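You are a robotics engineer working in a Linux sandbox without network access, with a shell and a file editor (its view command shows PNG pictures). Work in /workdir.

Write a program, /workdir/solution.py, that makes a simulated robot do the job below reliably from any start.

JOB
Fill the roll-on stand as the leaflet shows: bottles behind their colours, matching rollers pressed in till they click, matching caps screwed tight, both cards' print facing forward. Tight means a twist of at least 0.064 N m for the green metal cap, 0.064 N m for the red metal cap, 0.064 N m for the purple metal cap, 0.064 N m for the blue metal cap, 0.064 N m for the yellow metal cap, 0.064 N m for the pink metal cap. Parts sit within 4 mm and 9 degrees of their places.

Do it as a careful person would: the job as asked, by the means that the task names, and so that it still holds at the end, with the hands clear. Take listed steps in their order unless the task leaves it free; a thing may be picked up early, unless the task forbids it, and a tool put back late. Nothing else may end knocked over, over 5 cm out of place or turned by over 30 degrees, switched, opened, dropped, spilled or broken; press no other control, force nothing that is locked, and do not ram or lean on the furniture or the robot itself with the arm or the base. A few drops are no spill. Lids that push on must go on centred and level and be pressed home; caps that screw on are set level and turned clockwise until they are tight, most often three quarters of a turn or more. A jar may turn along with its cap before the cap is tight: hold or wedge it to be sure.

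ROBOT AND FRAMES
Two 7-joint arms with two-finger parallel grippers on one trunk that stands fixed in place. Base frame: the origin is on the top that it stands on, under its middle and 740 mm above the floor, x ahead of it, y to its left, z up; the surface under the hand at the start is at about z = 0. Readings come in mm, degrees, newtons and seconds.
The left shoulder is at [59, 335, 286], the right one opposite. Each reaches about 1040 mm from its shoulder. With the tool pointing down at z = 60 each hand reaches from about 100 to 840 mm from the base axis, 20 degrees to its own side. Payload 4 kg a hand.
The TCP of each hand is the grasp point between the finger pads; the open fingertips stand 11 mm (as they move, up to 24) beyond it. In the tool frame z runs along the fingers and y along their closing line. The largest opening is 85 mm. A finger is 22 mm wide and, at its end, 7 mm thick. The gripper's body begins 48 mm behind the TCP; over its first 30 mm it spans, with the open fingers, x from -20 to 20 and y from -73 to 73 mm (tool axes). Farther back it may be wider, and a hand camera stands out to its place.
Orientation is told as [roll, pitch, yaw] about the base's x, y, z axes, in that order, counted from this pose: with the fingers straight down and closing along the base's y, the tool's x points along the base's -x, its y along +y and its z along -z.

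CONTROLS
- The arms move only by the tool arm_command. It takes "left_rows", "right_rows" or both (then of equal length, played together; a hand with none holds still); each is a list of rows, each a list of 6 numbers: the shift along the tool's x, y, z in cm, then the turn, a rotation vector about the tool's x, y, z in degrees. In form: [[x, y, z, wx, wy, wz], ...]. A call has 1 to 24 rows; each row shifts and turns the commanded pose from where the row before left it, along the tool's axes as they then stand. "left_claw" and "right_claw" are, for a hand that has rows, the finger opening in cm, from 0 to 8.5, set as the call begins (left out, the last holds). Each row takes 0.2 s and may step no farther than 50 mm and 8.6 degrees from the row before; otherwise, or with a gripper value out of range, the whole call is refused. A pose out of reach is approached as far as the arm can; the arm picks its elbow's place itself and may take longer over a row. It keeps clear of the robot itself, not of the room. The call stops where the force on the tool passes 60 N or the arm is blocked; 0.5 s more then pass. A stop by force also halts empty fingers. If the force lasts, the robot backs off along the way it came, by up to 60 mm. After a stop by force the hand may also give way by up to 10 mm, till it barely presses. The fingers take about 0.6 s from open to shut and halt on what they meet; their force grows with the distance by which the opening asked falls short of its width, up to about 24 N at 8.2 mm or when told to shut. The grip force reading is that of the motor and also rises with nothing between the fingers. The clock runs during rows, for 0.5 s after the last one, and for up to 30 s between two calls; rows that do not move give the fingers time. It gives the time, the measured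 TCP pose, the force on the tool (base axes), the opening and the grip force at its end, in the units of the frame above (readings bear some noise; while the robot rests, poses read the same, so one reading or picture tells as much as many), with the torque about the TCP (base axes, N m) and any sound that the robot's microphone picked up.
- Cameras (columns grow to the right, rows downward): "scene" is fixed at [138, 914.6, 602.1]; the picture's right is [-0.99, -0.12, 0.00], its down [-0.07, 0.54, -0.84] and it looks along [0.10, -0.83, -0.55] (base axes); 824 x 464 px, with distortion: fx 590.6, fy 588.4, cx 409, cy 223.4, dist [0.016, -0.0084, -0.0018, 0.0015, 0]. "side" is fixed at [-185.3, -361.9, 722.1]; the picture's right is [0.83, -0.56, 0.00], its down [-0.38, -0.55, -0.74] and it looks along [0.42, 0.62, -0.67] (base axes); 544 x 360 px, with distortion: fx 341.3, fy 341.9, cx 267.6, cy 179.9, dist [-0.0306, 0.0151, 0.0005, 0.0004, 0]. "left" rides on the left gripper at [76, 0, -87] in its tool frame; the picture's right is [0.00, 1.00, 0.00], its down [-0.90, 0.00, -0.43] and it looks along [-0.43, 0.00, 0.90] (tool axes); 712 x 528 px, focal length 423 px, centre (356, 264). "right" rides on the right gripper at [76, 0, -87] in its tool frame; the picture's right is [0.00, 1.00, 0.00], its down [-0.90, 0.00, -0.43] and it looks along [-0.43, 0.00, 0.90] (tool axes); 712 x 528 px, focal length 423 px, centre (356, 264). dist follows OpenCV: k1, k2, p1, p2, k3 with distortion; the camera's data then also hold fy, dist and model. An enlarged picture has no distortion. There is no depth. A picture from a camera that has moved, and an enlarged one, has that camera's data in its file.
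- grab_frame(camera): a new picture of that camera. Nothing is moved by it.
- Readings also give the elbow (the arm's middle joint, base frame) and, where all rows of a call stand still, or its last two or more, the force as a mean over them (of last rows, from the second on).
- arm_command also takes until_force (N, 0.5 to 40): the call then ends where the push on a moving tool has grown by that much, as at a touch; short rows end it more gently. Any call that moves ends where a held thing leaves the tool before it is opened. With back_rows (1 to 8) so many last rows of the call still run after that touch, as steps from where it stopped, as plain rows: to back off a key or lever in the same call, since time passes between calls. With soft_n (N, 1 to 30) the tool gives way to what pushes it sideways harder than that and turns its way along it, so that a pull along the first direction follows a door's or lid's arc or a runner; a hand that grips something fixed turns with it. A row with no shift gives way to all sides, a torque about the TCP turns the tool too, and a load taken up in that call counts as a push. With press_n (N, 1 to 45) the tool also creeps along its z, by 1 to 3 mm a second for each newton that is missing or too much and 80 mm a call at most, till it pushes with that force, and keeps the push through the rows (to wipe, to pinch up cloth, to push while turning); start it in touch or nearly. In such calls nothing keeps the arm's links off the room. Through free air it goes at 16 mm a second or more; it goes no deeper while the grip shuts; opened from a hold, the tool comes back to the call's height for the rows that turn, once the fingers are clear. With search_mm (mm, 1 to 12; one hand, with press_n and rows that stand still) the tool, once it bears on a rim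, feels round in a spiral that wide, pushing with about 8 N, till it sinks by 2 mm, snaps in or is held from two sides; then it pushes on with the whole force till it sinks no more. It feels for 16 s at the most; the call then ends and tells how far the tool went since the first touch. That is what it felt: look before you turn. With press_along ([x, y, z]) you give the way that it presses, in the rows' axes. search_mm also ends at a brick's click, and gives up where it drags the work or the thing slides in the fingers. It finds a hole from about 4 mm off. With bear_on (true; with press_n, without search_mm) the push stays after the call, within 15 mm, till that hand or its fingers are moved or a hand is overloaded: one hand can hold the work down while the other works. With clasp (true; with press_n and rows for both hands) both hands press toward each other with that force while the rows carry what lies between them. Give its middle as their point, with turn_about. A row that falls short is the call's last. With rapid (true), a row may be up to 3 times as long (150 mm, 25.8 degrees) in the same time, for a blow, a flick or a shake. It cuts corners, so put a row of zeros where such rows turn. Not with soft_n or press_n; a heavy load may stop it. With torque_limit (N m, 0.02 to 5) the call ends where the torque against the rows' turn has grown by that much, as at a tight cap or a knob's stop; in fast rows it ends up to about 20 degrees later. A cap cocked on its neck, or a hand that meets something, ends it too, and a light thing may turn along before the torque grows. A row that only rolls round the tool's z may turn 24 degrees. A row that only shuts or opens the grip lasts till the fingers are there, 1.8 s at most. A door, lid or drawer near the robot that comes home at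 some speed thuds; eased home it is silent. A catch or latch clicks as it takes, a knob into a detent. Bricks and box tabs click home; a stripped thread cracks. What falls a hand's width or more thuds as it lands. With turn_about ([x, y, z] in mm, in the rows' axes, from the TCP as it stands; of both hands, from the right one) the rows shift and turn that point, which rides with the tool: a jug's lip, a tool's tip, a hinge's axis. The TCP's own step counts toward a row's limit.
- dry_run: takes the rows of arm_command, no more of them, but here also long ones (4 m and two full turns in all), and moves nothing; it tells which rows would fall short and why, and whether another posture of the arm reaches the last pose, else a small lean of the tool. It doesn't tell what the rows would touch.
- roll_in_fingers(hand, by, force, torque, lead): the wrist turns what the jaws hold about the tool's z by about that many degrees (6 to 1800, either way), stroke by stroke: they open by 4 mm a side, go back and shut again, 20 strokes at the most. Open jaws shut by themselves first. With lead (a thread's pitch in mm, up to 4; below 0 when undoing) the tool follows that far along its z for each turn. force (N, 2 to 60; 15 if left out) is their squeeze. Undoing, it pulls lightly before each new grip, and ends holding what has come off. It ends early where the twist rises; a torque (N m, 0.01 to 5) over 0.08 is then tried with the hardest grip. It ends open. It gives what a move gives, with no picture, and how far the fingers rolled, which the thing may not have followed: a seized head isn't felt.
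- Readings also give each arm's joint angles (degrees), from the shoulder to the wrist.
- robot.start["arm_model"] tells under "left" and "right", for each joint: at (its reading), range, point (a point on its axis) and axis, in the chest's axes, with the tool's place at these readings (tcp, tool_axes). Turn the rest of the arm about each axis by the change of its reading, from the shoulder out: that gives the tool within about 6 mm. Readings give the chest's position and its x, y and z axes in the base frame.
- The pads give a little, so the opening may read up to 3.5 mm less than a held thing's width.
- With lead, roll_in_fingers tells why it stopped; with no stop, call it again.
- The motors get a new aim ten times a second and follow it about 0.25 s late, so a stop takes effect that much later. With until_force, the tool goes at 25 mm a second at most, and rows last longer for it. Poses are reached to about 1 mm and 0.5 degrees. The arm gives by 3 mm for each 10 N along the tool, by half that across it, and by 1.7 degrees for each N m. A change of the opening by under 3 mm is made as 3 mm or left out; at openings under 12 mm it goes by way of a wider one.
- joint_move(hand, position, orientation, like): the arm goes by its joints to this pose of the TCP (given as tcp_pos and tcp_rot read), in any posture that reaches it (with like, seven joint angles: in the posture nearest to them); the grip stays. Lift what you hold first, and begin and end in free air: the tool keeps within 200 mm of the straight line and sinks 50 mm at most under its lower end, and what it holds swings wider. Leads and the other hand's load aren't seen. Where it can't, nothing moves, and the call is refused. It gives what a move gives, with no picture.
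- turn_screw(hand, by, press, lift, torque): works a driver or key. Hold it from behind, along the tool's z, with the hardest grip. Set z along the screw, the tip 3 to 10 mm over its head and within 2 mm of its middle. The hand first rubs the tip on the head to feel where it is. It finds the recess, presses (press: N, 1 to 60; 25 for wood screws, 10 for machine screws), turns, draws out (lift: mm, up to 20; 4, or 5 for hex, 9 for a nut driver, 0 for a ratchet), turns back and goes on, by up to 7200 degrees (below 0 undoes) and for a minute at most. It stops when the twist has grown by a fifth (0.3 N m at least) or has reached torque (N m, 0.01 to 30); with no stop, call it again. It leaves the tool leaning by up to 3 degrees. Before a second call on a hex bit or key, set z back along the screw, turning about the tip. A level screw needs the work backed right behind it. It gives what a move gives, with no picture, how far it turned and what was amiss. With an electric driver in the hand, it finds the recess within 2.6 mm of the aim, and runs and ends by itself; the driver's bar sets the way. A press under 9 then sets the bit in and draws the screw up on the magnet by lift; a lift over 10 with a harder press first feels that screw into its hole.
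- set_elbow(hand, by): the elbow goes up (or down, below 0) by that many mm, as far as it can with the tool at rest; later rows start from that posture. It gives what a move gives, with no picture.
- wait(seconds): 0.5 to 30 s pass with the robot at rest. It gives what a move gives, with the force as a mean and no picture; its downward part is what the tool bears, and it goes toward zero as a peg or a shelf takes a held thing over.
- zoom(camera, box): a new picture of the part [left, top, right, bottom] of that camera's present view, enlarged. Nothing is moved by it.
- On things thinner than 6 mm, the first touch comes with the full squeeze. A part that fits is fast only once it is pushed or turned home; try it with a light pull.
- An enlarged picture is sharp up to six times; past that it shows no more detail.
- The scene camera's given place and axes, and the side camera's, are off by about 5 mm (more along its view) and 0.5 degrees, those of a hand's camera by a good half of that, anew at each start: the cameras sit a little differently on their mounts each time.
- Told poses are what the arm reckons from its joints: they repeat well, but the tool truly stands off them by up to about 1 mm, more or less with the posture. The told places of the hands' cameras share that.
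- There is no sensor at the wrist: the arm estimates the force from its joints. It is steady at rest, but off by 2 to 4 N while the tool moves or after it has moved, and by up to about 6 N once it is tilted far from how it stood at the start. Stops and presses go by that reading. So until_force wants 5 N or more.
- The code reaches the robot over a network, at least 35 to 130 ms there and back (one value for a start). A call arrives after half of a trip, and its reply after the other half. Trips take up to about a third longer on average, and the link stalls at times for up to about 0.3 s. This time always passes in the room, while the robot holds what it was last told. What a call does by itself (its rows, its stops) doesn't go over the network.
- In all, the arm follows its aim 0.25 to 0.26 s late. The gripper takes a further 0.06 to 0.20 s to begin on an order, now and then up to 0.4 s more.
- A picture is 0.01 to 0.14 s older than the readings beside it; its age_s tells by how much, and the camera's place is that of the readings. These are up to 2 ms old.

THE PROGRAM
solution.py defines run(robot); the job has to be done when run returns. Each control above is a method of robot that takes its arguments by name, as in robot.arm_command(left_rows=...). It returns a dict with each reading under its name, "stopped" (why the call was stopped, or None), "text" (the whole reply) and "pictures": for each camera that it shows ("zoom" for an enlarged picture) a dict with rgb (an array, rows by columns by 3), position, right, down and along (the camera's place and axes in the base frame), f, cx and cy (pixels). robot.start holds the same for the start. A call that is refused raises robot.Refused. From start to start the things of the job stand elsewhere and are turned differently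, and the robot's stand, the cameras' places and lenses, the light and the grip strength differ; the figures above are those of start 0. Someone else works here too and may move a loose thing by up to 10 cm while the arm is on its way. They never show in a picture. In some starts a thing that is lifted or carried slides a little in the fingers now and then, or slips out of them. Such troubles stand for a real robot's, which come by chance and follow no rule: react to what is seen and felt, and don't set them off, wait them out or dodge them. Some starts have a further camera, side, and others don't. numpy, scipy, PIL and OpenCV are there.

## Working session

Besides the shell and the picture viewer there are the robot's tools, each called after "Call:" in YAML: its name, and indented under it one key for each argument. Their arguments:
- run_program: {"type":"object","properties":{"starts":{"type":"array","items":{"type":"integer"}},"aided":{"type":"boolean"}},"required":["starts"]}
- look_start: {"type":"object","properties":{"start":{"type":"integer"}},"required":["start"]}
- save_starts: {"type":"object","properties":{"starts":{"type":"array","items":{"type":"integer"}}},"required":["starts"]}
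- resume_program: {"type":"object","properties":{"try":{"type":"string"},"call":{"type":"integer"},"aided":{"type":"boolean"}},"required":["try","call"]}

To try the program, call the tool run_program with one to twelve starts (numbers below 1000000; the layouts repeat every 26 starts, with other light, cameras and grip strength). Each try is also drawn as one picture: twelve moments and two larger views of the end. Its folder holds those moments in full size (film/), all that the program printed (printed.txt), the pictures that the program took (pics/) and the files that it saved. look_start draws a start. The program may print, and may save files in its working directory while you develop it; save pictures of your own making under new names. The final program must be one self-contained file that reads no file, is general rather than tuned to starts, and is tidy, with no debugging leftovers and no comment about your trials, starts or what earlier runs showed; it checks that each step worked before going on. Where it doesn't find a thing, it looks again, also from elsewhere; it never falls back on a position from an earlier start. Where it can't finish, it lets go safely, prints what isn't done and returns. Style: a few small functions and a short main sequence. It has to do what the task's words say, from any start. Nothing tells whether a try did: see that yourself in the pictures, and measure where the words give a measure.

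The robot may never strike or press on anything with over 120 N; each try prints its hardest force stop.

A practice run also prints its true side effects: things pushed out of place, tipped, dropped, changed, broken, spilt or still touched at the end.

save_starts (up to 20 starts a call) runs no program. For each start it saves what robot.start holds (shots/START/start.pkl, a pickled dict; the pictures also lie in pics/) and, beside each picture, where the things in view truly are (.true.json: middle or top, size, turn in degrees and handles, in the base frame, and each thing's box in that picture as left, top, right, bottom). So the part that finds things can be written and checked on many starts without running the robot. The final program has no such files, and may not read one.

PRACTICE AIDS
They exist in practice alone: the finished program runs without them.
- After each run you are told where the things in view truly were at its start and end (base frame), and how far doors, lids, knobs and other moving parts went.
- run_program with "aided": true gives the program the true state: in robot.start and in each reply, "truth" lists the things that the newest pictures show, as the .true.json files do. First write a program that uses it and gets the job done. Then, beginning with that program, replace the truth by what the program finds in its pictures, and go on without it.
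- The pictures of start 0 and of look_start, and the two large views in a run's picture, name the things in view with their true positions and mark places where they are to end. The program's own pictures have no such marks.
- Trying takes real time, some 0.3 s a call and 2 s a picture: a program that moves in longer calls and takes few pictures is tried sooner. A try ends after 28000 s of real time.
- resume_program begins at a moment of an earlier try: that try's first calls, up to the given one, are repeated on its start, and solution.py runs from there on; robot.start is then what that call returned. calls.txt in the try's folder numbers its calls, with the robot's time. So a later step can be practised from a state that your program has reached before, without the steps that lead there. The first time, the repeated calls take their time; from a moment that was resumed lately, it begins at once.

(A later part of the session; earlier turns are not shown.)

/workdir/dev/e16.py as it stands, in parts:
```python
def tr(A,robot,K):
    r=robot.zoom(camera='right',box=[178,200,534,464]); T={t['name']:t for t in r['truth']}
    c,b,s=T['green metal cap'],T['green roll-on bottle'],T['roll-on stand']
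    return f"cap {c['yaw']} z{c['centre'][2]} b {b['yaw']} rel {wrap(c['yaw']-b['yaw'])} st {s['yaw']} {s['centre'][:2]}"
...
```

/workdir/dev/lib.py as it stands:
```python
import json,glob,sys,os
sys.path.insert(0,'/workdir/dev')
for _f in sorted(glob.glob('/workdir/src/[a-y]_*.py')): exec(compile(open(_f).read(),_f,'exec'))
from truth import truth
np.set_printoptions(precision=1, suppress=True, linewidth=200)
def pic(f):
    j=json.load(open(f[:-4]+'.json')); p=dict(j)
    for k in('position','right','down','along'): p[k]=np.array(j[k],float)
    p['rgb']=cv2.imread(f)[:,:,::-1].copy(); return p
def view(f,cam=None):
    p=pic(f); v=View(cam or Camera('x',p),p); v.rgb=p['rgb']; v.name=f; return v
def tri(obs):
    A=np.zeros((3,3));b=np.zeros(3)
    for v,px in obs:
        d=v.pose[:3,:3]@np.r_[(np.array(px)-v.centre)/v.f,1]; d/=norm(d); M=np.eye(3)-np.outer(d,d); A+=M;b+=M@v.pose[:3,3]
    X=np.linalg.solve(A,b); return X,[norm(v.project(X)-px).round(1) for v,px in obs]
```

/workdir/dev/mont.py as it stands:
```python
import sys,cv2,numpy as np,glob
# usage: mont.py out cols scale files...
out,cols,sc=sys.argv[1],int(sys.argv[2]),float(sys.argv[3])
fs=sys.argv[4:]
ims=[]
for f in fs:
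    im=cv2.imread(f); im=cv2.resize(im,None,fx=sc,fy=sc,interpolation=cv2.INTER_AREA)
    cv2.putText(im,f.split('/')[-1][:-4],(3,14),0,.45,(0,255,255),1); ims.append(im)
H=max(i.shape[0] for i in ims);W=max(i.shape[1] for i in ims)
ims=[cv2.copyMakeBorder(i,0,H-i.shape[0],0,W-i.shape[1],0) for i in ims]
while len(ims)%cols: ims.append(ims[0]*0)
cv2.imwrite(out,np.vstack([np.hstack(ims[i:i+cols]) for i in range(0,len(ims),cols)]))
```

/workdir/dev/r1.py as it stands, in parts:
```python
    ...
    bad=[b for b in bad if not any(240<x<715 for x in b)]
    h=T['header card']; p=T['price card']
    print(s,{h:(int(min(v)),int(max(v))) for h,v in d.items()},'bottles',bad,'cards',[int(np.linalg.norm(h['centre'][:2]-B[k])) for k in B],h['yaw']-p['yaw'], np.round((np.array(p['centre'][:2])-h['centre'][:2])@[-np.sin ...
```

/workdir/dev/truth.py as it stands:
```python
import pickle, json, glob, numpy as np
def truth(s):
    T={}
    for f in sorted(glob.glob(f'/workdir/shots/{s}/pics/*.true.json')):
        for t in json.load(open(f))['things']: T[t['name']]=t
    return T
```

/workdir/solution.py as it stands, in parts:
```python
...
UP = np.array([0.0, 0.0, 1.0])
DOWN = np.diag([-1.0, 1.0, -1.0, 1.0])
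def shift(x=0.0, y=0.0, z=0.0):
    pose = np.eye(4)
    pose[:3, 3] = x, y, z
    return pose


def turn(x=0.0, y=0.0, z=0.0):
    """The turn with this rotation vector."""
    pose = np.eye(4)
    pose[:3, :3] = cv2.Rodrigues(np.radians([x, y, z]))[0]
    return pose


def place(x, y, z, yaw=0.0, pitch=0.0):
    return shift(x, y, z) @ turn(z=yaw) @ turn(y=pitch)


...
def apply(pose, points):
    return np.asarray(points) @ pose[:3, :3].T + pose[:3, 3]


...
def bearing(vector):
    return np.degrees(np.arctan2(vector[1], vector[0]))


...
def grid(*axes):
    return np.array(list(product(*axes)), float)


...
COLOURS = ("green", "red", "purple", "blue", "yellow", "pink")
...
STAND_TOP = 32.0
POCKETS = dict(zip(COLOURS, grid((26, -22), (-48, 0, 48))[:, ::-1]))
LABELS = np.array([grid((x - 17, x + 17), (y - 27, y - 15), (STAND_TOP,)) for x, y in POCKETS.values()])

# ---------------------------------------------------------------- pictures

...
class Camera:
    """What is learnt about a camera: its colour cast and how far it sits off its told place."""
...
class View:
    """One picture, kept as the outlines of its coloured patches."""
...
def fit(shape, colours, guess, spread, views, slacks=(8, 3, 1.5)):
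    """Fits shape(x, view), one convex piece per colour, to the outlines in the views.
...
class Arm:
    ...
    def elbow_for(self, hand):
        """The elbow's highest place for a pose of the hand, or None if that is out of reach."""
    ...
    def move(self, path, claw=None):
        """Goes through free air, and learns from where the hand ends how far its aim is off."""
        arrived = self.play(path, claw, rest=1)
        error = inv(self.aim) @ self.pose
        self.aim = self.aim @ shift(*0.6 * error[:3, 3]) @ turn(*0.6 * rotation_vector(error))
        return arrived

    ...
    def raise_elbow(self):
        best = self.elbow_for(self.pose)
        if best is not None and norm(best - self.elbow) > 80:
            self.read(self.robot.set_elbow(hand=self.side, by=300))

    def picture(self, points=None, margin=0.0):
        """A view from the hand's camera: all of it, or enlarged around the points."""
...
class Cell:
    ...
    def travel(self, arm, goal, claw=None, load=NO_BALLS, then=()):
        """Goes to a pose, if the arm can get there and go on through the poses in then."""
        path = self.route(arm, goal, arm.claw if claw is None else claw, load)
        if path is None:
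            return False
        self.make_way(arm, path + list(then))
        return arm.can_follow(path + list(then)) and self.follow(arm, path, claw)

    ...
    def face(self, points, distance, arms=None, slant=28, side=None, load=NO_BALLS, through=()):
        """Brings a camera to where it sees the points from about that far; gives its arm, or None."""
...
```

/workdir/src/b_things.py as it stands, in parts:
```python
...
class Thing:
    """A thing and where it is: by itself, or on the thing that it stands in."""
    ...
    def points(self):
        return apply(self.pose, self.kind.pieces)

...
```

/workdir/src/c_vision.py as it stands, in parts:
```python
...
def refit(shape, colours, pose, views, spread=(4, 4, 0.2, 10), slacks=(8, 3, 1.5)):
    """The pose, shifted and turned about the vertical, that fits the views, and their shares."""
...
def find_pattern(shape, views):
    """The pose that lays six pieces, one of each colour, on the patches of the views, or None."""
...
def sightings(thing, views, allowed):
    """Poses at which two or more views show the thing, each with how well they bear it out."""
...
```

```bash
cd /workdir; cat > src/f_scene.py <<'E'
# ---------------------------------------------------------------- finding the things


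class Scene(Cell):
    """Finds the things of the job and keeps track of them."""

    def __init__(self, robot):
        self.stand = Thing(STAND, *COLOURS, name="stand")
        self.leaflet = Thing(LEAFLET, *COLOURS, name="leaflet")
        self.holder = Thing(HOLDER, "wood", "yellow", name="card holder")
        self.bottles, self.rollers, self.caps = (
            [Thing(kind, colour, seat=shift(*POCKETS[colour], height)) for colour in COLOURS]
            for kind, height in ((BOTTLE, 41.5), (ROLLER, 80), (CAP, 83)))
        self.cards = [Thing(HEADER, name="header card", base=self.holder, local=shift(0, 17, 80), seat=shift(0, 55.5, 83)),
                      Thing(PRICE, "yellow", name="price card", base=self.holder, local=shift(0, -17, 32), seat=shift(0, -60, 35))]
        self.loose = [self.holder, Thing(RACK, "wood")] + self.bottles + self.rollers + self.caps
        super().__init__(robot, [self.stand, self.leaflet] + self.loose + self.cards)
        self.first_views = [View(Camera(name, p), p) for name, p in robot.start["pictures"].items()]

    def in_workplace(self, spot):
        local = apply(inv(self.leaflet.pose), (*spot, 0))[:2]
        return (WORKPLACE[0] < local).all() and (local < WORKPLACE[1]).all() and (local[1] < 0 or abs(local[0]) > 210)

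    def may_lie_at(self, spot):
        return self.in_workplace(spot) and (abs(apply(inv(self.stand.pose), (*spot, 0))[:2]) > (80, 68)).any()

    def views_of(self, targets, distance):
        """A whole picture of each target, each from another side."""
        for i, target in enumerate(targets):
            arm = self.face(target, distance, slant=20, side=None if i < 6 else 137 * i)
            if arm:
                yield arm.picture()

    def locate(self, things, views):
        """Takes the places of the things that the views show; gives those still missing."""
        for thing in things:
            score, pose = max(sightings(thing, views, self.may_lie_at), key=lambda s: s[0], default=(0, None))
            note('locate', thing.name, round(score, 2))
            thing.put(pose if score > 0.6 else None)
        return [thing for thing in things if thing.pose is None]

    def find_furniture(self):
        """Finds the stand and the leaflet, looking round from high up if need be."""
        self.floor, views = 315, self.first_views
        for arm in self.arms:
            arm.move([shift(z=max(345 - arm.pose[2, 3], 0)) @ arm.pose])
            arm.raise_elbow()
        more = self.views_of(grid((300, 450), (0, -400, 300), (0,)), 520)
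        while views:
            for thing in (self.stand, self.leaflet):
                if thing.pose is None:
                    thing.put(find_pattern(thing.kind.pieces, views))
            if self.stand.pose is not None and self.leaflet.pose is not None:
                return True
            views = [view for view in [next(more, None)] if view]
        return False

    def calibrate(self, arm):
        """Finds how the camera sits on the hand, by rolling the hand round above the stand's labels."""
        middle = self.stand.pose[:3, 3] + STAND_TOP * UP
        for tilt in (0, 20, -20, 35):
            axis = place(*middle, bearing(arm.shoulder - middle), tilt)
            poses = [axis @ place(0, 0, height, spin) @ DOWN for height, spin in
                     ((180, -110), (180, 0), (180, 110), (85, 110), (85, 0), (85, -110))]
            if all(arm.elbow_for(pose) is not None for pose in poses):
                break
        views = [arm.picture(self.stand.points(), 12) for pose in poses if self.travel(arm, pose)]
        stand = find_pattern(LABELS, views)
        if len(views) < 4 or stand is None:
            return False

        def shape(x, view):
            sag = x[9:].reshape(-1, 3)[views.index(view)]
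            remount = view.pose @ inv(shift(*x[3:6]) @ turn(*x[6:9])) @ inv(view.pose)
            return apply(remount @ shift(*sag) @ stand @ place(x[0], x[1], 0, x[2]), LABELS)

        spread = [9, 9, 9, 3, 3, 3, 0.5, 0.5, 0.5] + [0.15] * 3 * len(views)
        x, shares = fit(shape, COLOURS, np.zeros(len(spread)), spread, views)
        note('calibrate', arm.side, x[:9].round(2).tolist(), x[9:].round(1).tolist(), shares.round(2).tolist())
        if shares.min() < 0.4:
            return False
        arm.camera.offset = arm.camera.offset @ shift(*x[3:6]) @ turn(*x[6:9])
        self.stand.put(stand @ place(x[0], x[1], 0, x[2]))
        return True

    def search(self, things, views):
        """Looks over the whole workplace, closer and closer, until the things are found."""
        for distance, xs, ys in ((400, (-230, 30, 290), (-110, -330)), (280, range(-300, 401, 140), (-60, -230, -400))):
            for view in self.views_of(apply(self.leaflet.pose, grid(xs, ys, (0,))), distance):
                views.append(view)
                things = self.locate(things, views)
                if not things:
                    return

    def survey(self):
        if not self.find_furniture():
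            return False
        self.floor = 175
        targets = apply(self.leaflet.pose, [(250, -110, 0), (250, -330, 0), (20, -330, 0), (-210, -330, 0), (-210, -110, 0), (20, -110, 0)])
        views = list(self.views_of(targets, 430))
        for thing in (self.stand, self.leaflet):
            pose = find_pattern(thing.kind.pieces, views)
            if pose is not None:
                thing.put(refit(thing.kind.pieces, COLOURS, pose, views)[0])
        self.locate([self.holder], views)
        self.floor = 75
        self.ready = [arm for arm in self.arms if self.calibrate(arm) or self.calibrate(arm)]
        missing = self.locate(self.loose, views)
        if missing:
            self.search(missing, views)
        self.floor = 0
        return bool(self.ready)


E
cat > dev/s2.py <<'E'
def run(robot):
    sc=Scene(robot); sc.survey()
    import pickle
    pickle.dump(dict(poses={t.name:t.pose for t in sc.things},off={a.side:a.camera.offset for a in sc.arms},slip={a.side:a.slip for a in sc.arms}),open('found.pkl','wb'))
    print('missing',[t.name for t in sc.things if t.pose is None],[a.side for a in sc.ready])
    for t in sc.caps:
        if t.pose is not None and abs(t.pose[2,2])<.5:
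            for e in (0,180):
                a=sc.face(t.points(),230,sc.ready,slant=45,side=bearing(t.pose[:3,2])+e,through=[t])
                if a: note('end',t.name,e); a.picture(t.points(),8)
    for t in sc.bottles[:2]+sc.rollers[:2]+[sc.holder,sc.loose[1]]:
        if t.pose is not None:
            a=sc.face(t.points(),230,sc.ready,through=[t])
            if a: note('close',t.name); a.picture(t.points(),20)
E
cat > build.sh <<'E'
#!/bin/bash
cd /workdir; cat src/[a-y]_*.py "$@" dev/hooks.py > solution.py; python3 -m py_compile solution.py
E
chmod +x build.sh; ./build.sh dev/s2.py
cd dev; cat > t1.py <<'E'
from lib import *
import time
def note(*a): pass
for s in (1,6):
    fs=sorted(glob.glob(f'../runs/025_start{s}/pics/0[0-9][1-9]_right.png'))+glob.glob(f'../runs/025_start{s}/pics/020_right.png'); cam=Camera('r',pic(fs[0])); V=[view(f,cam) for f in fs]
    T=truth(s)
    t=time.time()
    for th in [Thing(HOLDER,'wood','yellow'),Thing(RACK,'wood')]+[Thing(k,c) for k in(BOTTLE,ROLLER,CAP) for c in COLOURS]:
        r=sorted(sightings(th,V,lambda s:True),key=lambda s:-s[0])
        nm=th.name.replace('bottle','roll-on bottle').replace('roller','roller insert').replace('cap','metal cap')
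        print(th.name,[(round(float(a),2),p[:3,3].round().tolist(),round(bearing(p[:3,2] if abs(p[2,2])<.5 else p[:3,0]))) for a,p in r[:3]],len(r),T.get(nm,{}).get('centre'),T.get(nm,{}).get('yaw'))
    print(time.time()-t)
E
python3 t1.py
```

```text
wood holder [(0.15, [181.0, -10.0, -0.0], 46)] 1 None None
wood rack [(0.91, [197.0, 4.0, -0.0], 45)] 1 None None
green bottle [(0.61, [21.0, 69.0, 10.0], 75), (0.4, [38.0, 78.0, 33.0], 59), (0.27, [295.0, 345.0, 33.0], 53)] 6 [308.0, 358.0, 34.0] -132.0
red bottle [(0.66, [55.0, 126.0, 10.0], 62), (0.33, [275.0, -66.0, 10.0], 111), (0.29, [301.0, -156.0, 10.0], 106)] 7 [396.0, 294.0, 34.0] -151.0
purple bottle [(0.27, [210.0, 193.0, 33.0], 49), (0.27, [160.0, 147.0, 33.0], 17), (0.27, [157.0, 140.0, 10.0], 38)] 7 [323.0, 404.0, 34.0] -106.0
blue bottle [(0.53, [313.0, -74.0, 33.0], 2), (0.5, [313.0, -74.0, 33.0], 10), (0.46, [95.0, 14.0, 10.0], 1)] 8 [366.0, 480.0, 34.0] -97.0
yellow bottle [(0.53, [498.0, 97.0, 34.0], 76), (0.47, [288.0, -102.0, 33.0], 14), (0.42, [190.0, 336.0, 33.0], 60)] 14 [193.0, 337.0, 34.0] -117.0
pink bottle [(0.5, [135.0, 50.0, 10.0], 72), (0.34, [256.0, -149.0, 10.0], 89), (0.33, [260.0, -127.0, 33.0], -1)] 8 [360.0, 381.0, 34.0] -148.0
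green roller [(0.51, [10.0, 209.0, 6.0], 1)] 1 [11.0, 212.0, 6.0] 83.0
red roller [(0.79, [269.0, -53.0, 6.0], 27), (0.31, [299.0, -165.0, 6.0], -143)] 2 [268.0, -50.0, 6.0] 117.0
purple roller [(0.75, [315.0, 93.0, 6.0], 154), (0.7, [156.0, 143.0, 6.0], 23)] 2 [312.0, 94.0, 6.0] -104.0
blue roller [(0.81, [68.0, 232.0, 6.0], 103), (0.38, [104.0, 18.0, 6.0], 66)] 2 [69.0, 232.0, 6.0] 17.0
yellow roller [(0.93, [112.0, 261.0, 6.0], 102), (0.66, [270.0, 98.0, 6.0], 17)] 2 [113.0, 263.0, 6.0] -165.0
pink roller [(0.79, [205.0, -76.0, 6.0], 161)] 1 [203.0, -73.0, 6.0] -112.0
green cap [(0.81, [22.0, 74.0, 9.0], 109), (0.42, [271.0, 271.0, 10.0], 56), (0.17, [25.0, 77.0, 15.0], -2)] 4 [22.0, 79.0, 9.0] -72.0
red cap [(0.91, [57.0, 131.0, 9.0], 87), (0.34, [304.0, -162.0, 15.0], -1), (0.33, [270.0, -55.0, 15.0], 1)] 8 None None
purple cap [(0.59, [161.0, 146.0, 15.0], -4), (0.55, [207.0, 191.0, 10.0], 54), (0.31, [314.0, 81.0, 9.0], 87)] 7 None None
blue cap [(0.95, [102.0, 17.0, 15.0], 2), (0.51, [314.0, -87.0, 15.0], 4), (0.38, [66.0, 231.0, 15.0], -3)] 9 None None
yellow cap [(0.79, [271.0, 102.0, 15.0], -2), (0.55, [110.0, 260.0, 15.0], 9), (0.44, [103.0, 258.0, 10.0], 9)] 9 None None
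pink cap [(0.72, [136.0, 56.0, 9.0], 122), (0.55, [167.0, 223.0, 10.0], 55), (0.51, [259.0, -141.0, 15.0], 3)] 10 None None
6.402003765106201
wood holder [(0.33, [491.0, 154.0, 0.0], -114), (0.17, [182.0, -80.0, 0.0], 45), (0.11, [586.0, 437.0, -0.0], 50)] 3 None None
wood rack [(0.61, [200.0, -63.0, 0.0], 46)] 1 None None
green bottle [(0.33, [238.0, 136.0, 33.0], 7), (0.29, [55.0, 132.0, 10.0], 6)] 2 [304.0, 226.0, 34.0] -104.0
red bottle [(0.42, [550.0, 285.0, 34.0], 69), (0.38, [130.0, -25.0, 10.0], 0), (0.33, [142.0, -28.0, 10.0], 122)] 6 [547.0, 279.0, 34.0] -105.0
purple bottle [(0.42, [304.0, 70.0, 33.0], 13), (0.29, [157.0, 193.0, 10.0], 5), (0.25, [297.0, 340.0, 34.0], 56)] 6 [301.0, 338.0, 34.0] -126.0
blue bottle [(0.45, [326.0, -148.0, 33.0], 44), (0.42, [327.0, -143.0, 34.0], -10), (0.4, [397.0, 214.0, 33.0], -8)] 9 [402.0, 211.0, 34.0] -127.0
yellow bottle [(0.55, [506.0, 35.0, 34.0], 76), (0.4, [225.0, 296.0, 33.0], 9), (0.38, [302.0, -171.0, 34.0], 1)] 13 [227.0, 299.0, 34.0] -98.0
pink bottle [(0.45, [276.0, -201.0, 33.0], 42), (0.44, [275.0, -193.0, 34.0], 71), (0.38, [374.0, 165.0, 33.0], 19)] 7 [377.0, 163.0, 34.0] -61.0
green roller [(0.57, [67.0, 130.0, 6.0], -73)] 1 [68.0, 134.0, 6.0] 2.0
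red roller [(0.65, [281.0, -71.0, 6.0], 125), (0.57, [279.0, -73.0, 6.0], 156)] 2 [277.0, -72.0, 6.0] 36.0
purple roller [(0.81, [301.0, -33.0, 6.0], 166), (0.57, [299.0, -38.0, 6.0], 171)] 2 [296.0, -35.0, 6.0] -99.0
blue roller [(0.81, [393.0, 31.0, 6.0], -55), (0.65, [392.0, 26.0, 6.0], 133)] 2 [388.0, 29.0, 6.0] -138.0
yellow roller [(0.72, [343.0, 255.0, 6.0], -116)] 1 [340.0, 252.0, 6.0] 148.0
pink roller [(0.87, [361.0, -18.0, 6.0], -122), (0.65, [359.0, -22.0, 6.0], 52)] 2 [356.0, -21.0, 6.0] -44.0
green cap [(0.49, [-4.0, 122.0, 15.0], -2), (0.35, [79.0, 133.0, 9.0], -2), (0.23, [66.0, 132.0, 15.0], -2)] 3 [-3.0, 127.0, 15.0] -172.0
red cap [(0.87, [140.0, -21.0, 15.0], 2), (0.61, [137.0, -27.0, 15.0], -1), (0.55, [136.0, -26.0, 10.0], 45)] 6 None None
purple cap [(0.63, [173.0, 194.0, 15.0], 4), (0.61, [167.0, 191.0, 15.0], 2), (0.33, [163.0, 196.0, 9.0], 121)] 5 None None
blue cap [(0.72, [76.0, -60.0, 10.0], 96), (0.57, [77.0, -60.0, 10.0], 94), (0.31, [389.0, 30.0, 15.0], -1)] 8 None None
yellow cap [(0.68, [180.0, -2.0, 15.0], -2), (0.65, [181.0, 5.0, 15.0], -2), (0.48, [352.0, 250.0, 10.0], 156)] 6 None None
pink cap [(0.65, [28.0, 86.0, 15.0], -2), (0.49, [23.0, 86.0, 10.0], 14), (0.4, [271.0, -221.0, 15.0], 1)] 5 None None
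5.587021112442017
```

```bash
cd /workdir; python3 dev/mont.py dev/v.png 6 0.37 runs/005_start0/pics/*zoom.png runs/003_start0/pics/*zoom.png runs/004_start0/pics/*zoom.png runs/008_start0/pics/*zoom.png runs/013_start0/pics/*zoom.png
```

```text
(no output)
```

View /workdir/dev/v.png

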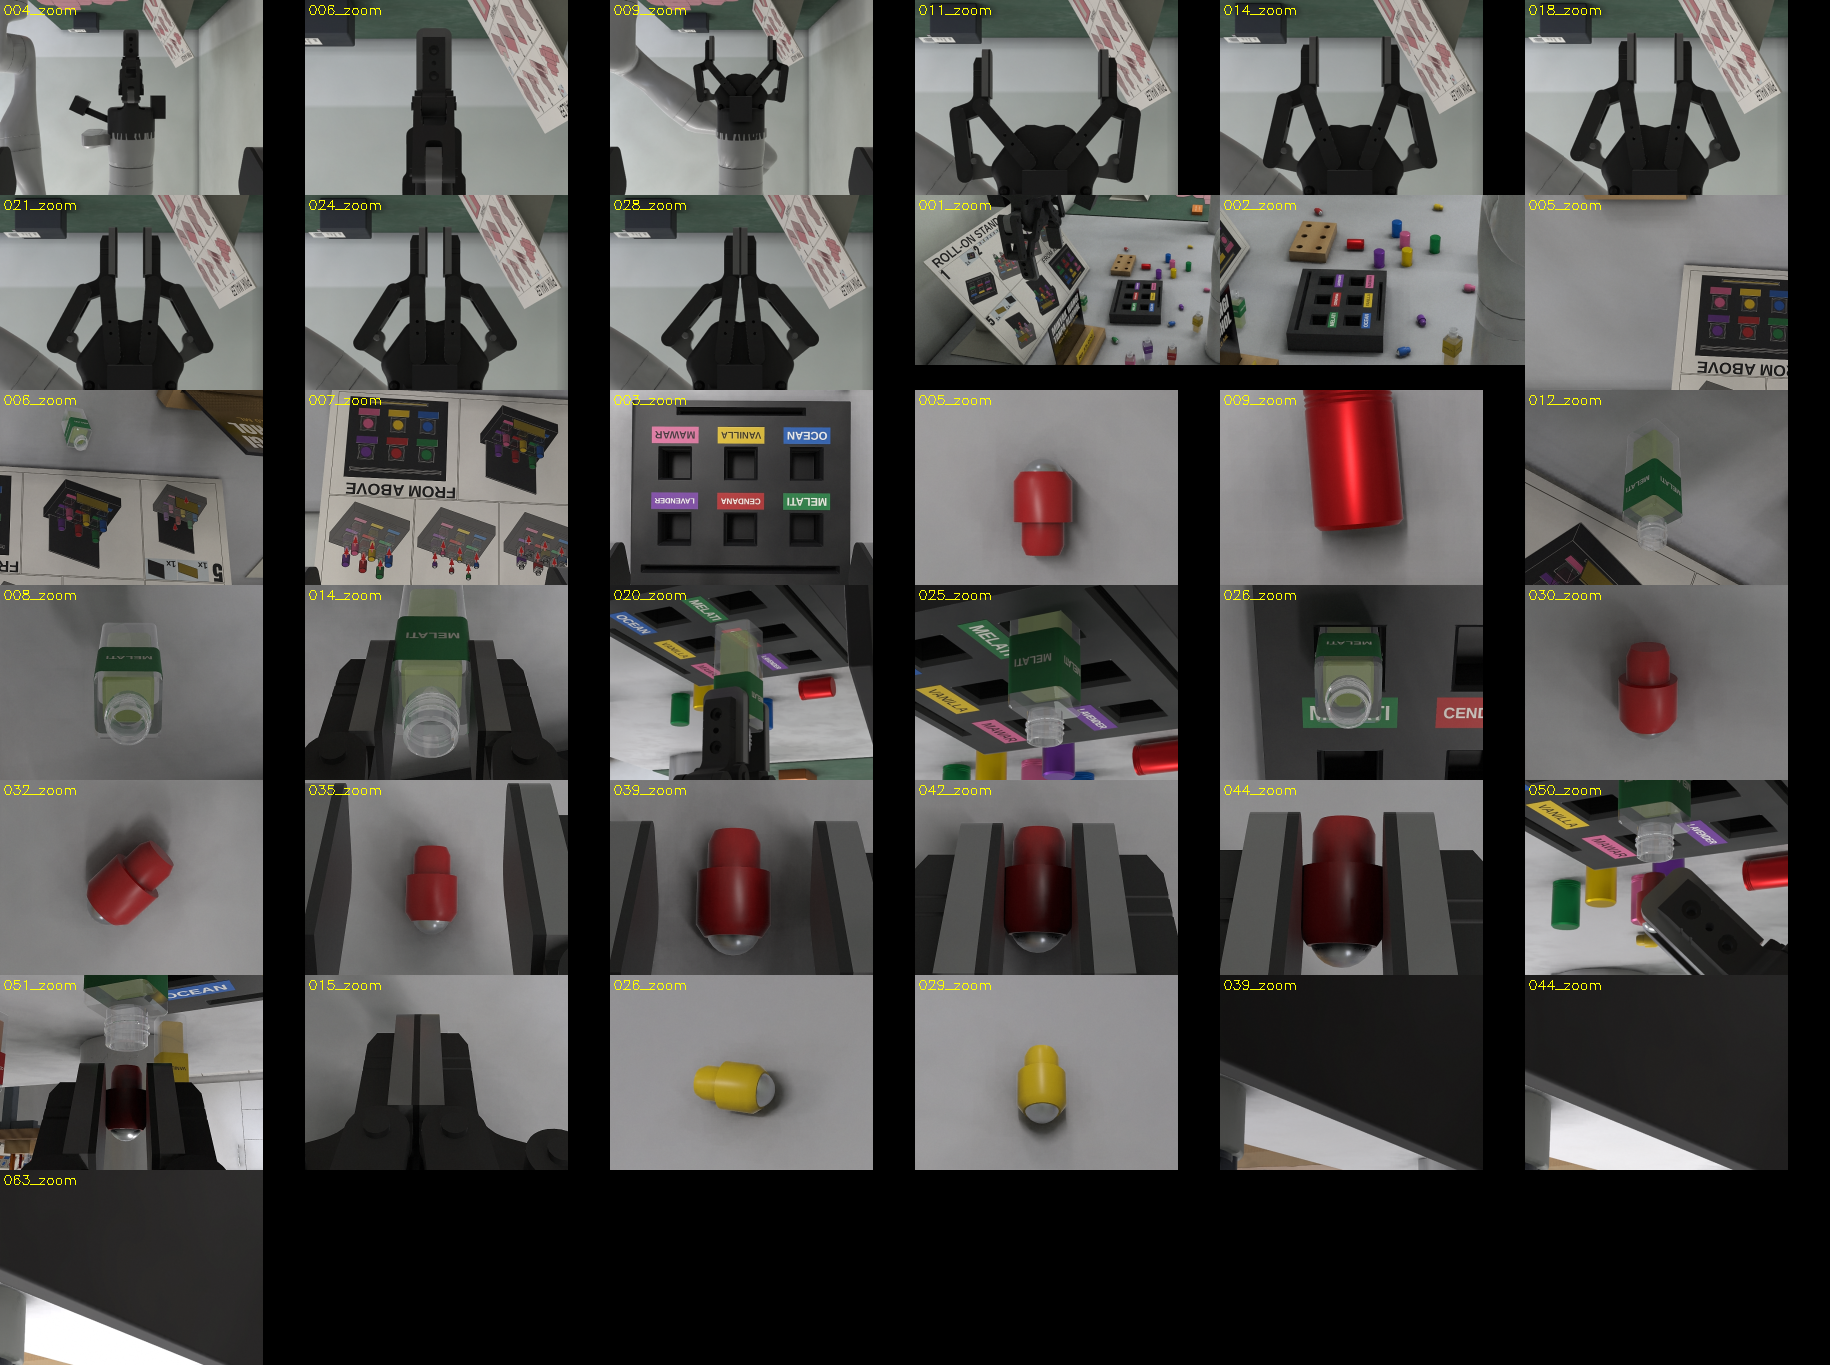

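```bash
cd /workdir; cat > dev/s2.py <<'E'
def run(robot):
    Scene.search=lambda *a: None
    sc=Scene(robot); sc.survey()
    import pickle
    pickle.dump(dict(poses={t.name:t.pose for t in sc.things},off={a.side:a.camera.offset for a in sc.arms},slip={a.side:a.slip for a in sc.arms}),open('found.pkl','wb'))
    print([a.side for a in sc.ready])
    for x in robot.start['truth']: SPY.truth.setdefault(x['name'],x)
    for t in sc.bottles:
        x=SPY.truth.get(t.colours[0]+' roll-on bottle')
        t.put(x and place(*x['centre'],x['yaw']))
    x=SPY.truth.get('header card')
    if x: sc.holder.put(place(*x['centre'][:2],0,x['yaw'])@shift(0,-17,0))
    sc.floor=75
    for t in sc.caps:
        if t.pose is not None and abs(t.pose[2,2])<.5:
            for e in (0,180):
                a=sc.face(t.points(),230,sc.ready,slant=42,side=bearing(t.pose[:3,2])+e,through=[t])
                if a: note('end',t.name,e); a.picture(t.points(),8)
    for t in sc.bottles+sc.rollers[4:]+[sc.holder,sc.loose[1]]:
        if t.pose is not None:
            a=sc.face(t.points(),230,sc.ready,through=[t]+sc.cards)
            if a: note('close',t.name); a.picture(t.points(),20)
E
./build.sh dev/s2.py
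```

```text
(no output)
```

Call:
run_program:
  starts: [2,3,4,5,7,9,10,16]
  aided: true

```text
start 2: the program ran to its end; ended at 154 s after 114 calls; force stops 0; side effects: none; picture: runs/026_start2/film.png
truly, at the start (base frame, mm): roll-on stand middle [236.0, 235.0, 16.0], turned 143.0 degrees; green roll-on bottle middle [388.0, 256.0, 34.0], turned -113.0 degrees; red roll-on bottle middle [467.0, 392.0, 34.0], turned 15.0 degrees; purple roll-on bottle middle [268.0, 384.0, 34.0], turned -130.0 degrees; blue roll-on bottle middle [359.0, 511.0, 34.0], turned -128.0 degrees; yellow roll-on bottle middle [350.0, 304.0, 34.0], turned -70.0 degrees; pink roll-on bottle middle [333.0, 398.0, 34.0], turned -158.0 degrees; header card middle [533.0, 294.0, 80.0], turned -110.0 degrees; price card middle [501.0, 306.0, 32.0], turned -110.0 degrees; green roller insert middle [278.0, -30.0, 6.0], turned 174.0 degrees; red roller insert middle [336.0, 89.0, 6.0], turned 140.0 degrees; purple roller insert middle [288.0, 120.0, 6.0], turned -138.0 degrees; blue roller insert middle [382.0, 60.0, 6.0], turned 148.0 degrees; yellow roller insert middle [6.0, 98.0, 6.0], turned 97.0 degrees; pink roller insert middle [384.0, 143.0, 6.0], turned -156.0 degrees; green metal cap middle [114.0, -40.0, 15.0], turned -103.0 degrees
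truly, at the end (base frame, mm): roll-on stand middle [236.0, 235.0, 16.0], turned 143.0 degrees; green roll-on bottle middle [388.0, 256.0, 34.0], turned -113.0 degrees; red roll-on bottle middle [467.0, 392.0, 34.0], turned 15.0 degrees; purple roll-on bottle middle [268.0, 384.0, 34.0], turned -130.0 degrees; blue roll-on bottle middle [359.0, 511.0, 34.0], turned -128.0 degrees; yellow roll-on bottle middle [350.0, 304.0, 34.0], turned -70.0 degrees; pink roll-on bottle middle [333.0, 398.0, 34.0], turned -158.0 degrees; header card middle [533.0, 294.0, 80.0], turned -110.0 degrees; price card middle [501.0, 306.0, 32.0], turned -110.0 degrees; green roller insert middle [278.0, -30.0, 6.0], turned 174.0 degrees; red roller insert middle [336.0, 89.0, 6.0], turned 140.0 degrees; purple roller insert middle [288.0, 120.0, 6.0], turned -138.0 degrees; blue roller insert middle [382.0, 60.0, 6.0], turned 148.0 degrees; yellow roller insert middle [6.0, 98.0, 6.0], turned 97.0 degrees; pink roller insert middle [384.0, 143.0, 6.0], turned -156.0 degrees; green metal cap middle [114.0, -40.0, 15.0], turned -103.0 degrees
['right', 'left']
real 182 cpu 15

start 3: the program ran to its end; ended at 140 s after 116 calls; force stops 0; side effects: none; picture: runs/026_start3/film.png
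truly, at the start (base frame, mm): roll-on stand middle [255.0, 142.0, 16.0], turned -89.0 degrees; green roll-on bottle middle [250.0, 303.0, 34.0], turned 19.0 degrees; red roll-on bottle middle [150.0, 296.0, 34.0], turned -112.0 degrees; purple roll-on bottle middle [149.0, 356.0, 34.0], turned 106.0 degrees; blue roll-on bottle middle [208.0, 416.0, 34.0], turned -83.0 degrees; yellow roll-on bottle middle [217.0, 342.0, 34.0], turned -79.0 degrees; pink roll-on bottle middle [189.0, 284.0, 34.0], turned -87.0 degrees; header card middle [362.0, 366.0, 80.0], turned -105.0 degrees; price card middle [329.0, 375.0, 32.0], turned -105.0 degrees; green roller insert middle [359.0, 210.0, 6.0], turned -7.0 degrees; red roller insert middle [386.0, 92.0, 6.0], turned 123.0 degrees; purple roller insert middle [136.0, -136.0, 6.0], turned -147.0 degrees; blue roller insert middle [219.0, -181.0, 6.0], turned 72.0 degrees; yellow roller insert middle [432.0, 68.0, 6.0], turned -124.0 degrees; pink roller insert middle [458.0, -141.0, 6.0], turned -105.0 degrees; green metal cap middle [208.0, -103.0, 9.0], turned 5.0 degrees
truly, at the end (base frame, mm): roll-on stand middle [255.0, 142.0, 16.0], turned -89.0 degrees; green roll-on bottle middle [250.0, 303.0, 34.0], turned 19.0 degrees; red roll-on bottle middle [150.0, 296.0, 34.0], turned -112.0 degrees; purple roll-on bottle middle [149.0, 356.0, 34.0], turned 106.0 degrees; blue roll-on bottle middle [208.0, 416.0, 34.0], turned -83.0 degrees; yellow roll-on bottle middle [217.0, 342.0, 34.0], turned -79.0 degrees; pink roll-on bottle middle [189.0, 284.0, 34.0], turned -87.0 degrees; header card middle [362.0, 366.0, 80.0], turned -105.0 degrees; price card middle [329.0, 375.0, 32.0], turned -105.0 degrees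; green roller insert middle [359.0, 210.0, 6.0], turned -7.0 degrees; red roller insert middle [386.0, 92.0, 6.0], turned 123.0 degrees; purple roller insert middle [136.0, -136.0, 6.0], turned -147.0 degrees; blue roller insert middle [219.0, -181.0, 6.0], turned 72.0 degrees; yellow roller insert middle [432.0, 68.0, 6.0], turned -124.0 degrees; pink roller insert middle [458.0, -141.0, 6.0], turned -105.0 degrees; green metal cap middle [208.0, -103.0, 9.0], turned 5.0 degrees
['right', 'left']
real 152 cpu 13

start 4: the program ran to its end; ended at 142 s after 115 calls; force stops 0; side effects: none; picture: runs/026_start4/film.png
truly, at the start (base frame, mm): roll-on stand middle [238.0, 46.0, 16.0], turned 23.0 degrees; green roll-on bottle middle [284.0, 203.0, 34.0], turned -90.0 degrees; red roll-on bottle middle [154.0, 306.0, 34.0], turned -108.0 degrees; purple roll-on bottle middle [121.0, 200.0, 34.0], turned -65.0 degrees; blue roll-on bottle middle [178.0, 239.0, 34.0], turned -95.0 degrees; yellow roll-on bottle middle [226.0, 206.0, 34.0], turned -103.0 degrees; pink roll-on bottle middle [278.0, 286.0, 34.0], turned -120.0 degrees; header card middle [384.0, 284.0, 80.0], turned -104.0 degrees; price card middle [351.0, 292.0, 32.0], turned -104.0 degrees; green roller insert middle [128.0, -230.0, 6.0], turned 164.0 degrees; red roller insert middle [270.0, -325.0, 6.0], turned 54.0 degrees; purple roller insert middle [134.0, -171.0, 6.0], turned -12.0 degrees; blue roller insert middle [371.0, 143.0, 6.0], turned 102.0 degrees; yellow roller insert middle [398.0, -8.0, 6.0], turned -166.0 degrees; pink roller insert middle [99.0, -121.0, 6.0], turned 158.0 degrees; green metal cap middle [278.0, -269.0, 9.0], turned 57.0 degrees
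truly, at the end (base frame, mm): roll-on stand middle [238.0, 46.0, 16.0], turned 23.0 degrees; green roll-on bottle middle [284.0, 203.0, 34.0], turned -90.0 degrees; red roll-on bottle middle [154.0, 306.0, 34.0], turned -108.0 degrees; purple roll-on bottle middle [121.0, 200.0, 34.0], turned -65.0 degrees; blue roll-on bottle middle [178.0, 239.0, 34.0], turned -95.0 degrees; yellow roll-on bottle middle [226.0, 206.0, 34.0], turned -103.0 degrees; pink roll-on bottle middle [278.0, 286.0, 34.0], turned -120.0 degrees; header card middle [384.0, 284.0, 80.0], turned -104.0 degrees; price card middle [351.0, 292.0, 32.0], turned -104.0 degrees; green roller insert middle [128.0, -230.0, 6.0], turned 164.0 degrees; red roller insert middle [270.0, -325.0, 6.0], turned 54.0 degrees; purple roller insert middle [134.0, -171.0, 6.0], turned -12.0 degrees; blue roller insert middle [371.0, 143.0, 6.0], turned 102.0 degrees; yellow roller insert middle [398.0, -8.0, 6.0], turned -166.0 degrees; pink roller insert middle [99.0, -121.0, 6.0], turned 158.0 degrees; green metal cap middle [278.0, -269.0, 9.0], turned 57.0 degrees
['right', 'left']
real 139 cpu 12

start 5: the program ran to its end; ended at 123 s after 101 calls; force stops 0; side effects: none; picture: runs/026_start5/film.png
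truly, at the start (base frame, mm): roll-on stand middle [262.0, 121.0, 16.0], turned -136.0 degrees; green roll-on bottle middle [296.0, 306.0, 34.0], turned -162.0 degrees; red roll-on bottle middle [469.0, 329.0, 34.0], turned -141.0 degrees; purple roll-on bottle middle [245.0, 277.0, 34.0], turned -154.0 degrees; blue roll-on bottle middle [318.0, 366.0, 34.0], turned -149.0 degrees; yellow roll-on bottle middle [235.0, 325.0, 34.0], turned 155.0 degrees; pink roll-on bottle middle [369.0, 241.0, 34.0], turned 164.0 degrees; header card middle [477.0, 206.0, 80.0], turned -143.0 degrees; price card middle [456.0, 233.0, 32.0], turned -143.0 degrees; green roller insert middle [287.0, -15.0, 6.0], turned 110.0 degrees; red roller insert middle [175.0, 236.0, 6.0], turned -53.0 degrees; purple roller insert middle [163.0, -18.0, 6.0], turned 49.0 degrees; blue roller insert middle [89.0, -110.0, 6.0], turned 86.0 degrees; yellow roller insert middle [73.0, -147.0, 6.0], turned -141.0 degrees; pink roller insert middle [41.0, 206.0, 6.0], turned -64.0 degrees; green metal cap middle [78.0, 158.0, 9.0], turned -109.0 degrees
truly, at the end (base frame, mm): roll-on stand middle [262.0, 121.0, 16.0], turned -136.0 degrees; green roll-on bottle middle [296.0, 306.0, 34.0], turned -162.0 degrees; red roll-on bottle middle [469.0, 329.0, 34.0], turned -141.0 degrees; purple roll-on bottle middle [245.0, 277.0, 34.0], turned -154.0 degrees; blue roll-on bottle middle [318.0, 366.0, 34.0], turned -149.0 degrees; yellow roll-on bottle middle [235.0, 325.0, 34.0], turned 155.0 degrees; pink roll-on bottle middle [369.0, 241.0, 34.0], turned 164.0 degrees; header card middle [477.0, 206.0, 80.0], turned -143.0 degrees; price card middle [456.0, 233.0, 32.0], turned -143.0 degrees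; green roller insert middle [287.0, -15.0, 6.0], turned 110.0 degrees; red roller insert middle [175.0, 236.0, 6.0], turned -53.0 degrees; purple roller insert middle [163.0, -18.0, 6.0], turned 49.0 degrees; blue roller insert middle [89.0, -110.0, 6.0], turned 86.0 degrees; yellow roller insert middle [73.0, -147.0, 6.0], turned -141.0 degrees; pink roller insert middle [41.0, 206.0, 6.0], turned -64.0 degrees; green metal cap middle [78.0, 158.0, 9.0], turned -109.0 degrees
['right', 'left']
real 119 cpu 10

start 7: the program ran to its end; ended at 155 s after 114 calls; force stops 0; side effects: none; picture: runs/026_start7/film.png
truly, at the start (base frame, mm): roll-on stand middle [229.0, 176.0, 16.0], turned -90.0 degrees; green roll-on bottle middle [379.0, 241.0, 34.0], turned -124.0 degrees; red roll-on bottle middle [154.0, 394.0, 34.0], turned -71.0 degrees; purple roll-on bottle middle [257.0, 402.0, 34.0], turned -9.0 degrees; blue roll-on bottle middle [274.0, 303.0, 34.0], turned -76.0 degrees; yellow roll-on bottle middle [75.0, 173.0, 34.0], turned -58.0 degrees; pink roll-on bottle middle [238.0, 365.0, 34.0], turned -89.0 degrees; header card middle [426.0, 363.0, 80.0], turned -115.0 degrees; price card middle [395.0, 377.0, 32.0], turned -115.0 degrees; green roller insert middle [163.0, 35.0, 6.0], turned 67.0 degrees; red roller insert middle [255.0, 60.0, 6.0], turned 134.0 degrees; purple roller insert middle [110.0, -171.0, 6.0], turned -41.0 degrees; blue roller insert middle [346.0, 97.0, 6.0], turned -18.0 degrees; yellow roller insert middle [305.0, -210.0, 6.0], turned -177.0 degrees; pink roller insert middle [101.0, -25.0, 6.0], turned -15.0 degrees; green metal cap middle [105.0, -99.0, 15.0], turned -67.0 degrees
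truly, at the end (base frame, mm): roll-on stand middle [229.0, 176.0, 16.0], turned -90.0 degrees; green roll-on bottle middle [379.0, 241.0, 34.0], turned -124.0 degrees; purple roll-on bottle middle [257.0, 402.0, 34.0], turned -9.0 degrees; blue roll-on bottle middle [274.0, 303.0, 34.0], turned -76.0 degrees; yellow roll-on bottle middle [75.0, 173.0, 34.0], turned -58.0 degrees; pink roll-on bottle middle [238.0, 365.0, 34.0], turned -89.0 degrees; header card middle [426.0, 363.0, 80.0], turned -115.0 degrees; price card middle [395.0, 377.0, 32.0], turned -115.0 degrees; green roller insert middle [163.0, 35.0, 6.0], turned 67.0 degrees; red roller insert middle [255.0, 60.0, 6.0], turned 134.0 degrees; purple roller insert middle [110.0, -171.0, 6.0], turned -41.0 degrees; blue roller insert middle [346.0, 97.0, 6.0], turned -18.0 degrees; yellow roller insert middle [305.0, -210.0, 6.0], turned -177.0 degrees; pink roller insert middle [101.0, -25.0, 6.0], turned -15.0 degrees; green metal cap middle [105.0, -99.0, 15.0], turned -67.0 degrees; red metal cap middle [311.0, 30.0, 15.0], turned -126.0 degrees
['right', 'left']
real 153 cpu 11

start 9: the program ran to its end; ended at 111 s after 93 calls; force stops 0; side effects: none; picture: runs/026_start9/film.png
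truly, at the start (base frame, mm): roll-on stand middle [311.0, -308.0, 16.0], turned -89.0 degrees; green roll-on bottle middle [296.0, -159.0, 34.0], turned -70.0 degrees; red roll-on bottle middle [381.0, -136.0, 34.0], turned -126.0 degrees; purple roll-on bottle middle [115.0, -203.0, 34.0], turned -95.0 degrees; blue roll-on bottle middle [177.0, -100.0, 34.0], turned -82.0 degrees; yellow roll-on bottle middle [125.0, -245.0, 34.0], turned -61.0 degrees; pink roll-on bottle middle [177.0, -240.0, 34.0], turned -7.0 degrees; header card middle [524.0, -153.0, 80.0], turned -112.0 degrees; price card middle [492.0, -140.0, 32.0], turned -112.0 degrees; green roller insert middle [339.0, -605.0, 6.0], turned -172.0 degrees; red roller insert middle [427.0, -359.0, 6.0], turned -8.0 degrees; purple roller insert middle [76.0, -470.0, 6.0], turned -150.0 degrees; blue roller insert middle [175.0, -341.0, 6.0], turned -50.0 degrees; yellow roller insert middle [164.0, -582.0, 6.0], turned -5.0 degrees; pink roller insert middle [223.0, -676.0, 6.0], turned 61.0 degrees; green metal cap middle [203.0, -493.0, 15.0], turned -88.0 degrees
truly, at the end (base frame, mm): roll-on stand middle [311.0, -308.0, 16.0], turned -89.0 degrees; green roll-on bottle middle [296.0, -159.0, 34.0], turned -70.0 degrees; red roll-on bottle middle [381.0, -136.0, 34.0], turned -126.0 degrees; purple roll-on bottle middle [115.0, -203.0, 34.0], turned -95.0 degrees; blue roll-on bottle middle [177.0, -100.0, 34.0], turned -82.0 degrees; yellow roll-on bottle middle [125.0, -245.0, 34.0], turned -61.0 degrees; pink roll-on bottle middle [177.0, -240.0, 34.0], turned -7.0 degrees; header card middle [524.0, -153.0, 80.0], turned -112.0 degrees; price card middle [492.0, -140.0, 32.0],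 turned -112.0 degrees; green roller insert middle [339.0, -605.0, 6.0], turned -172.0 degrees; red roller insert middle [427.0, -359.0, 6.0], turned -8.0 degrees; purple roller insert middle [76.0, -470.0, 6.0], turned -150.0 degrees; blue roller insert middle [175.0, -341.0, 6.0], turned -50.0 degrees; yellow roller insert middle [164.0, -582.0, 6.0], turned -5.0 degrees; pink roller insert middle [223.0, -676.0, 6.0], turned 61.0 degrees; green metal cap middle [203.0, -493.0, 15.0], turned -88.0 degrees
['right', 'left']
real 127 cpu 11

start 10: the program ran to its end; ended at 127 s after 111 calls; force stops 0; side effects: none; picture: runs/026_start10/film.png
truly, at the start (base frame, mm): roll-on stand middle [282.0, -322.0, 16.0], turned -71.0 degrees; green roll-on bottle middle [326.0, -190.0, 34.0], turned -99.0 degrees; red roll-on bottle middle [189.0, -101.0, 34.0], turned -89.0 degrees; purple roll-on bottle middle [139.0, -153.0, 34.0], turned -85.0 degrees; blue roll-on bottle middle [147.0, -89.0, 34.0], turned -75.0 degrees; yellow roll-on bottle middle [162.0, -232.0, 34.0], turned -63.0 degrees; pink roll-on bottle middle [268.0, -153.0, 34.0], turned -52.0 degrees; header card middle [464.0, -224.0, 80.0], turned -84.0 degrees; price card middle [430.0, -227.0, 32.0], turned -84.0 degrees; green roller insert middle [393.0, -631.0, 6.0], turned -174.0 degrees; red roller insert middle [470.0, -352.0, 6.0], turned -14.0 degrees; purple roller insert middle [311.0, -651.0, 6.0], turned -35.0 degrees; blue roller insert middle [476.0, -419.0, 6.0], turned 162.0 degrees; yellow roller insert middle [473.0, -505.0, 6.0], turned 179.0 degrees; pink roller insert middle [205.0, -448.0, 6.0], turned -37.0 degrees; green metal cap middle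 [186.0, -496.0, 15.0], turned -122.0 degrees
truly, at the end (base frame, mm): roll-on stand middle [282.0, -322.0, 16.0], turned -71.0 degrees; green roll-on bottle middle [326.0, -190.0, 34.0], turned -99.0 degrees; red roll-on bottle middle [189.0, -101.0, 34.0], turned -89.0 degrees; purple roll-on bottle middle [139.0, -153.0, 34.0], turned -85.0 degrees; blue roll-on bottle middle [147.0, -89.0, 34.0], turned -75.0 degrees; yellow roll-on bottle middle [162.0, -232.0, 34.0], turned -63.0 degrees; pink roll-on bottle middle [268.0, -153.0, 34.0], turned -52.0 degrees; header card middle [464.0, -224.0, 80.0], turned -84.0 degrees; price card middle [430.0, -227.0, 32.0], turned -84.0 degrees; green roller insert middle [393.0, -631.0, 6.0], turned -174.0 degrees; red roller insert middle [470.0, -352.0, 6.0], turned -14.0 degrees; purple roller insert middle [311.0, -651.0, 6.0], turned -35.0 degrees; blue roller insert middle [476.0, -419.0, 6.0], turned 162.0 degrees; yellow roller insert middle [473.0, -505.0, 6.0], turned 179.0 degrees; pink roller insert middle [205.0, -448.0, 6.0], turned -37.0 degrees; green metal cap middle [186.0, -496.0, 15.0], turned -122.0 degrees
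['right', 'left']
real 127 cpu 10

start 16: the program ran to its end; ended at 201 s after 137 calls; force stops 0; side effects: none; picture: runs/026_start16/film.png
truly, at the start (base frame, mm): roll-on stand middle [254.0, 198.0, 16.0], turned -127.0 degrees; green roll-on bottle middle [414.0, 303.0, 34.0], turned -113.0 degrees; red roll-on bottle middle [461.0, 401.0, 34.0], turned -136.0 degrees; purple roll-on bottle middle [303.0, 463.0, 34.0], turned -122.0 degrees; blue roll-on bottle middle [442.0, 469.0, 34.0], turned -106.0 degrees; yellow roll-on bottle middle [196.0, 319.0, 34.0], turned -53.0 degrees; pink roll-on bottle middle [373.0, 427.0, 34.0], turned -138.0 degrees; header card middle [528.0, 259.0, 80.0], turned -110.0 degrees; price card middle [496.0, 271.0, 32.0], turned -110.0 degrees; green roller insert middle [133.0, -63.0, 6.0], turned -101.0 degrees; purple roller insert middle [293.0, -45.0, 6.0], turned -109.0 degrees; blue roller insert middle [356.0, 85.0, 6.0], turned 12.0 degrees; yellow roller insert middle [57.0, 182.0, 6.0], turned 156.0 degrees; pink roller insert middle [82.0, -13.0, 6.0], turned -15.0 degrees; green metal cap middle [22.0, 160.0, 9.0], turned -32.0 degrees; red metal cap middle [49.0, 96.0, 9.0], turned -27.0 degrees
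truly, at the end (base frame, mm): roll-on stand middle [254.0, 198.0, 16.0], turned -127.0 degrees; green roll-on bottle middle [414.0, 303.0, 34.0], turned -113.0 degrees; red roll-on bottle middle [461.0, 401.0, 34.0], turned -136.0 degrees; purple roll-on bottle middle [303.0, 463.0, 34.0], turned -122.0 degrees; blue roll-on bottle middle [442.0, 469.0, 34.0], turned -106.0 degrees; yellow roll-on bottle middle [196.0, 319.0, 34.0], turned -53.0 degrees; pink roll-on bottle middle [373.0, 427.0, 34.0], turned -138.0 degrees; header card middle [528.0, 259.0, 80.0], turned -110.0 degrees; price card middle [496.0, 271.0, 32.0], turned -110.0 degrees; green roller insert middle [133.0, -63.0, 6.0], turned -101.0 degrees; purple roller insert middle [293.0, -45.0, 6.0], turned -109.0 degrees; blue roller insert middle [356.0, 85.0, 6.0], turned 12.0 degrees; yellow roller insert middle [57.0, 182.0, 6.0], turned 156.0 degrees; pink roller insert middle [82.0, -13.0, 6.0], turned -15.0 degrees; green metal cap middle [22.0, 160.0, 9.0], turned -32.0 degrees; red metal cap middle [49.0, 96.0, 9.0], turned -27.0 degrees
['right', 'left']
real 170 cpu 14
```

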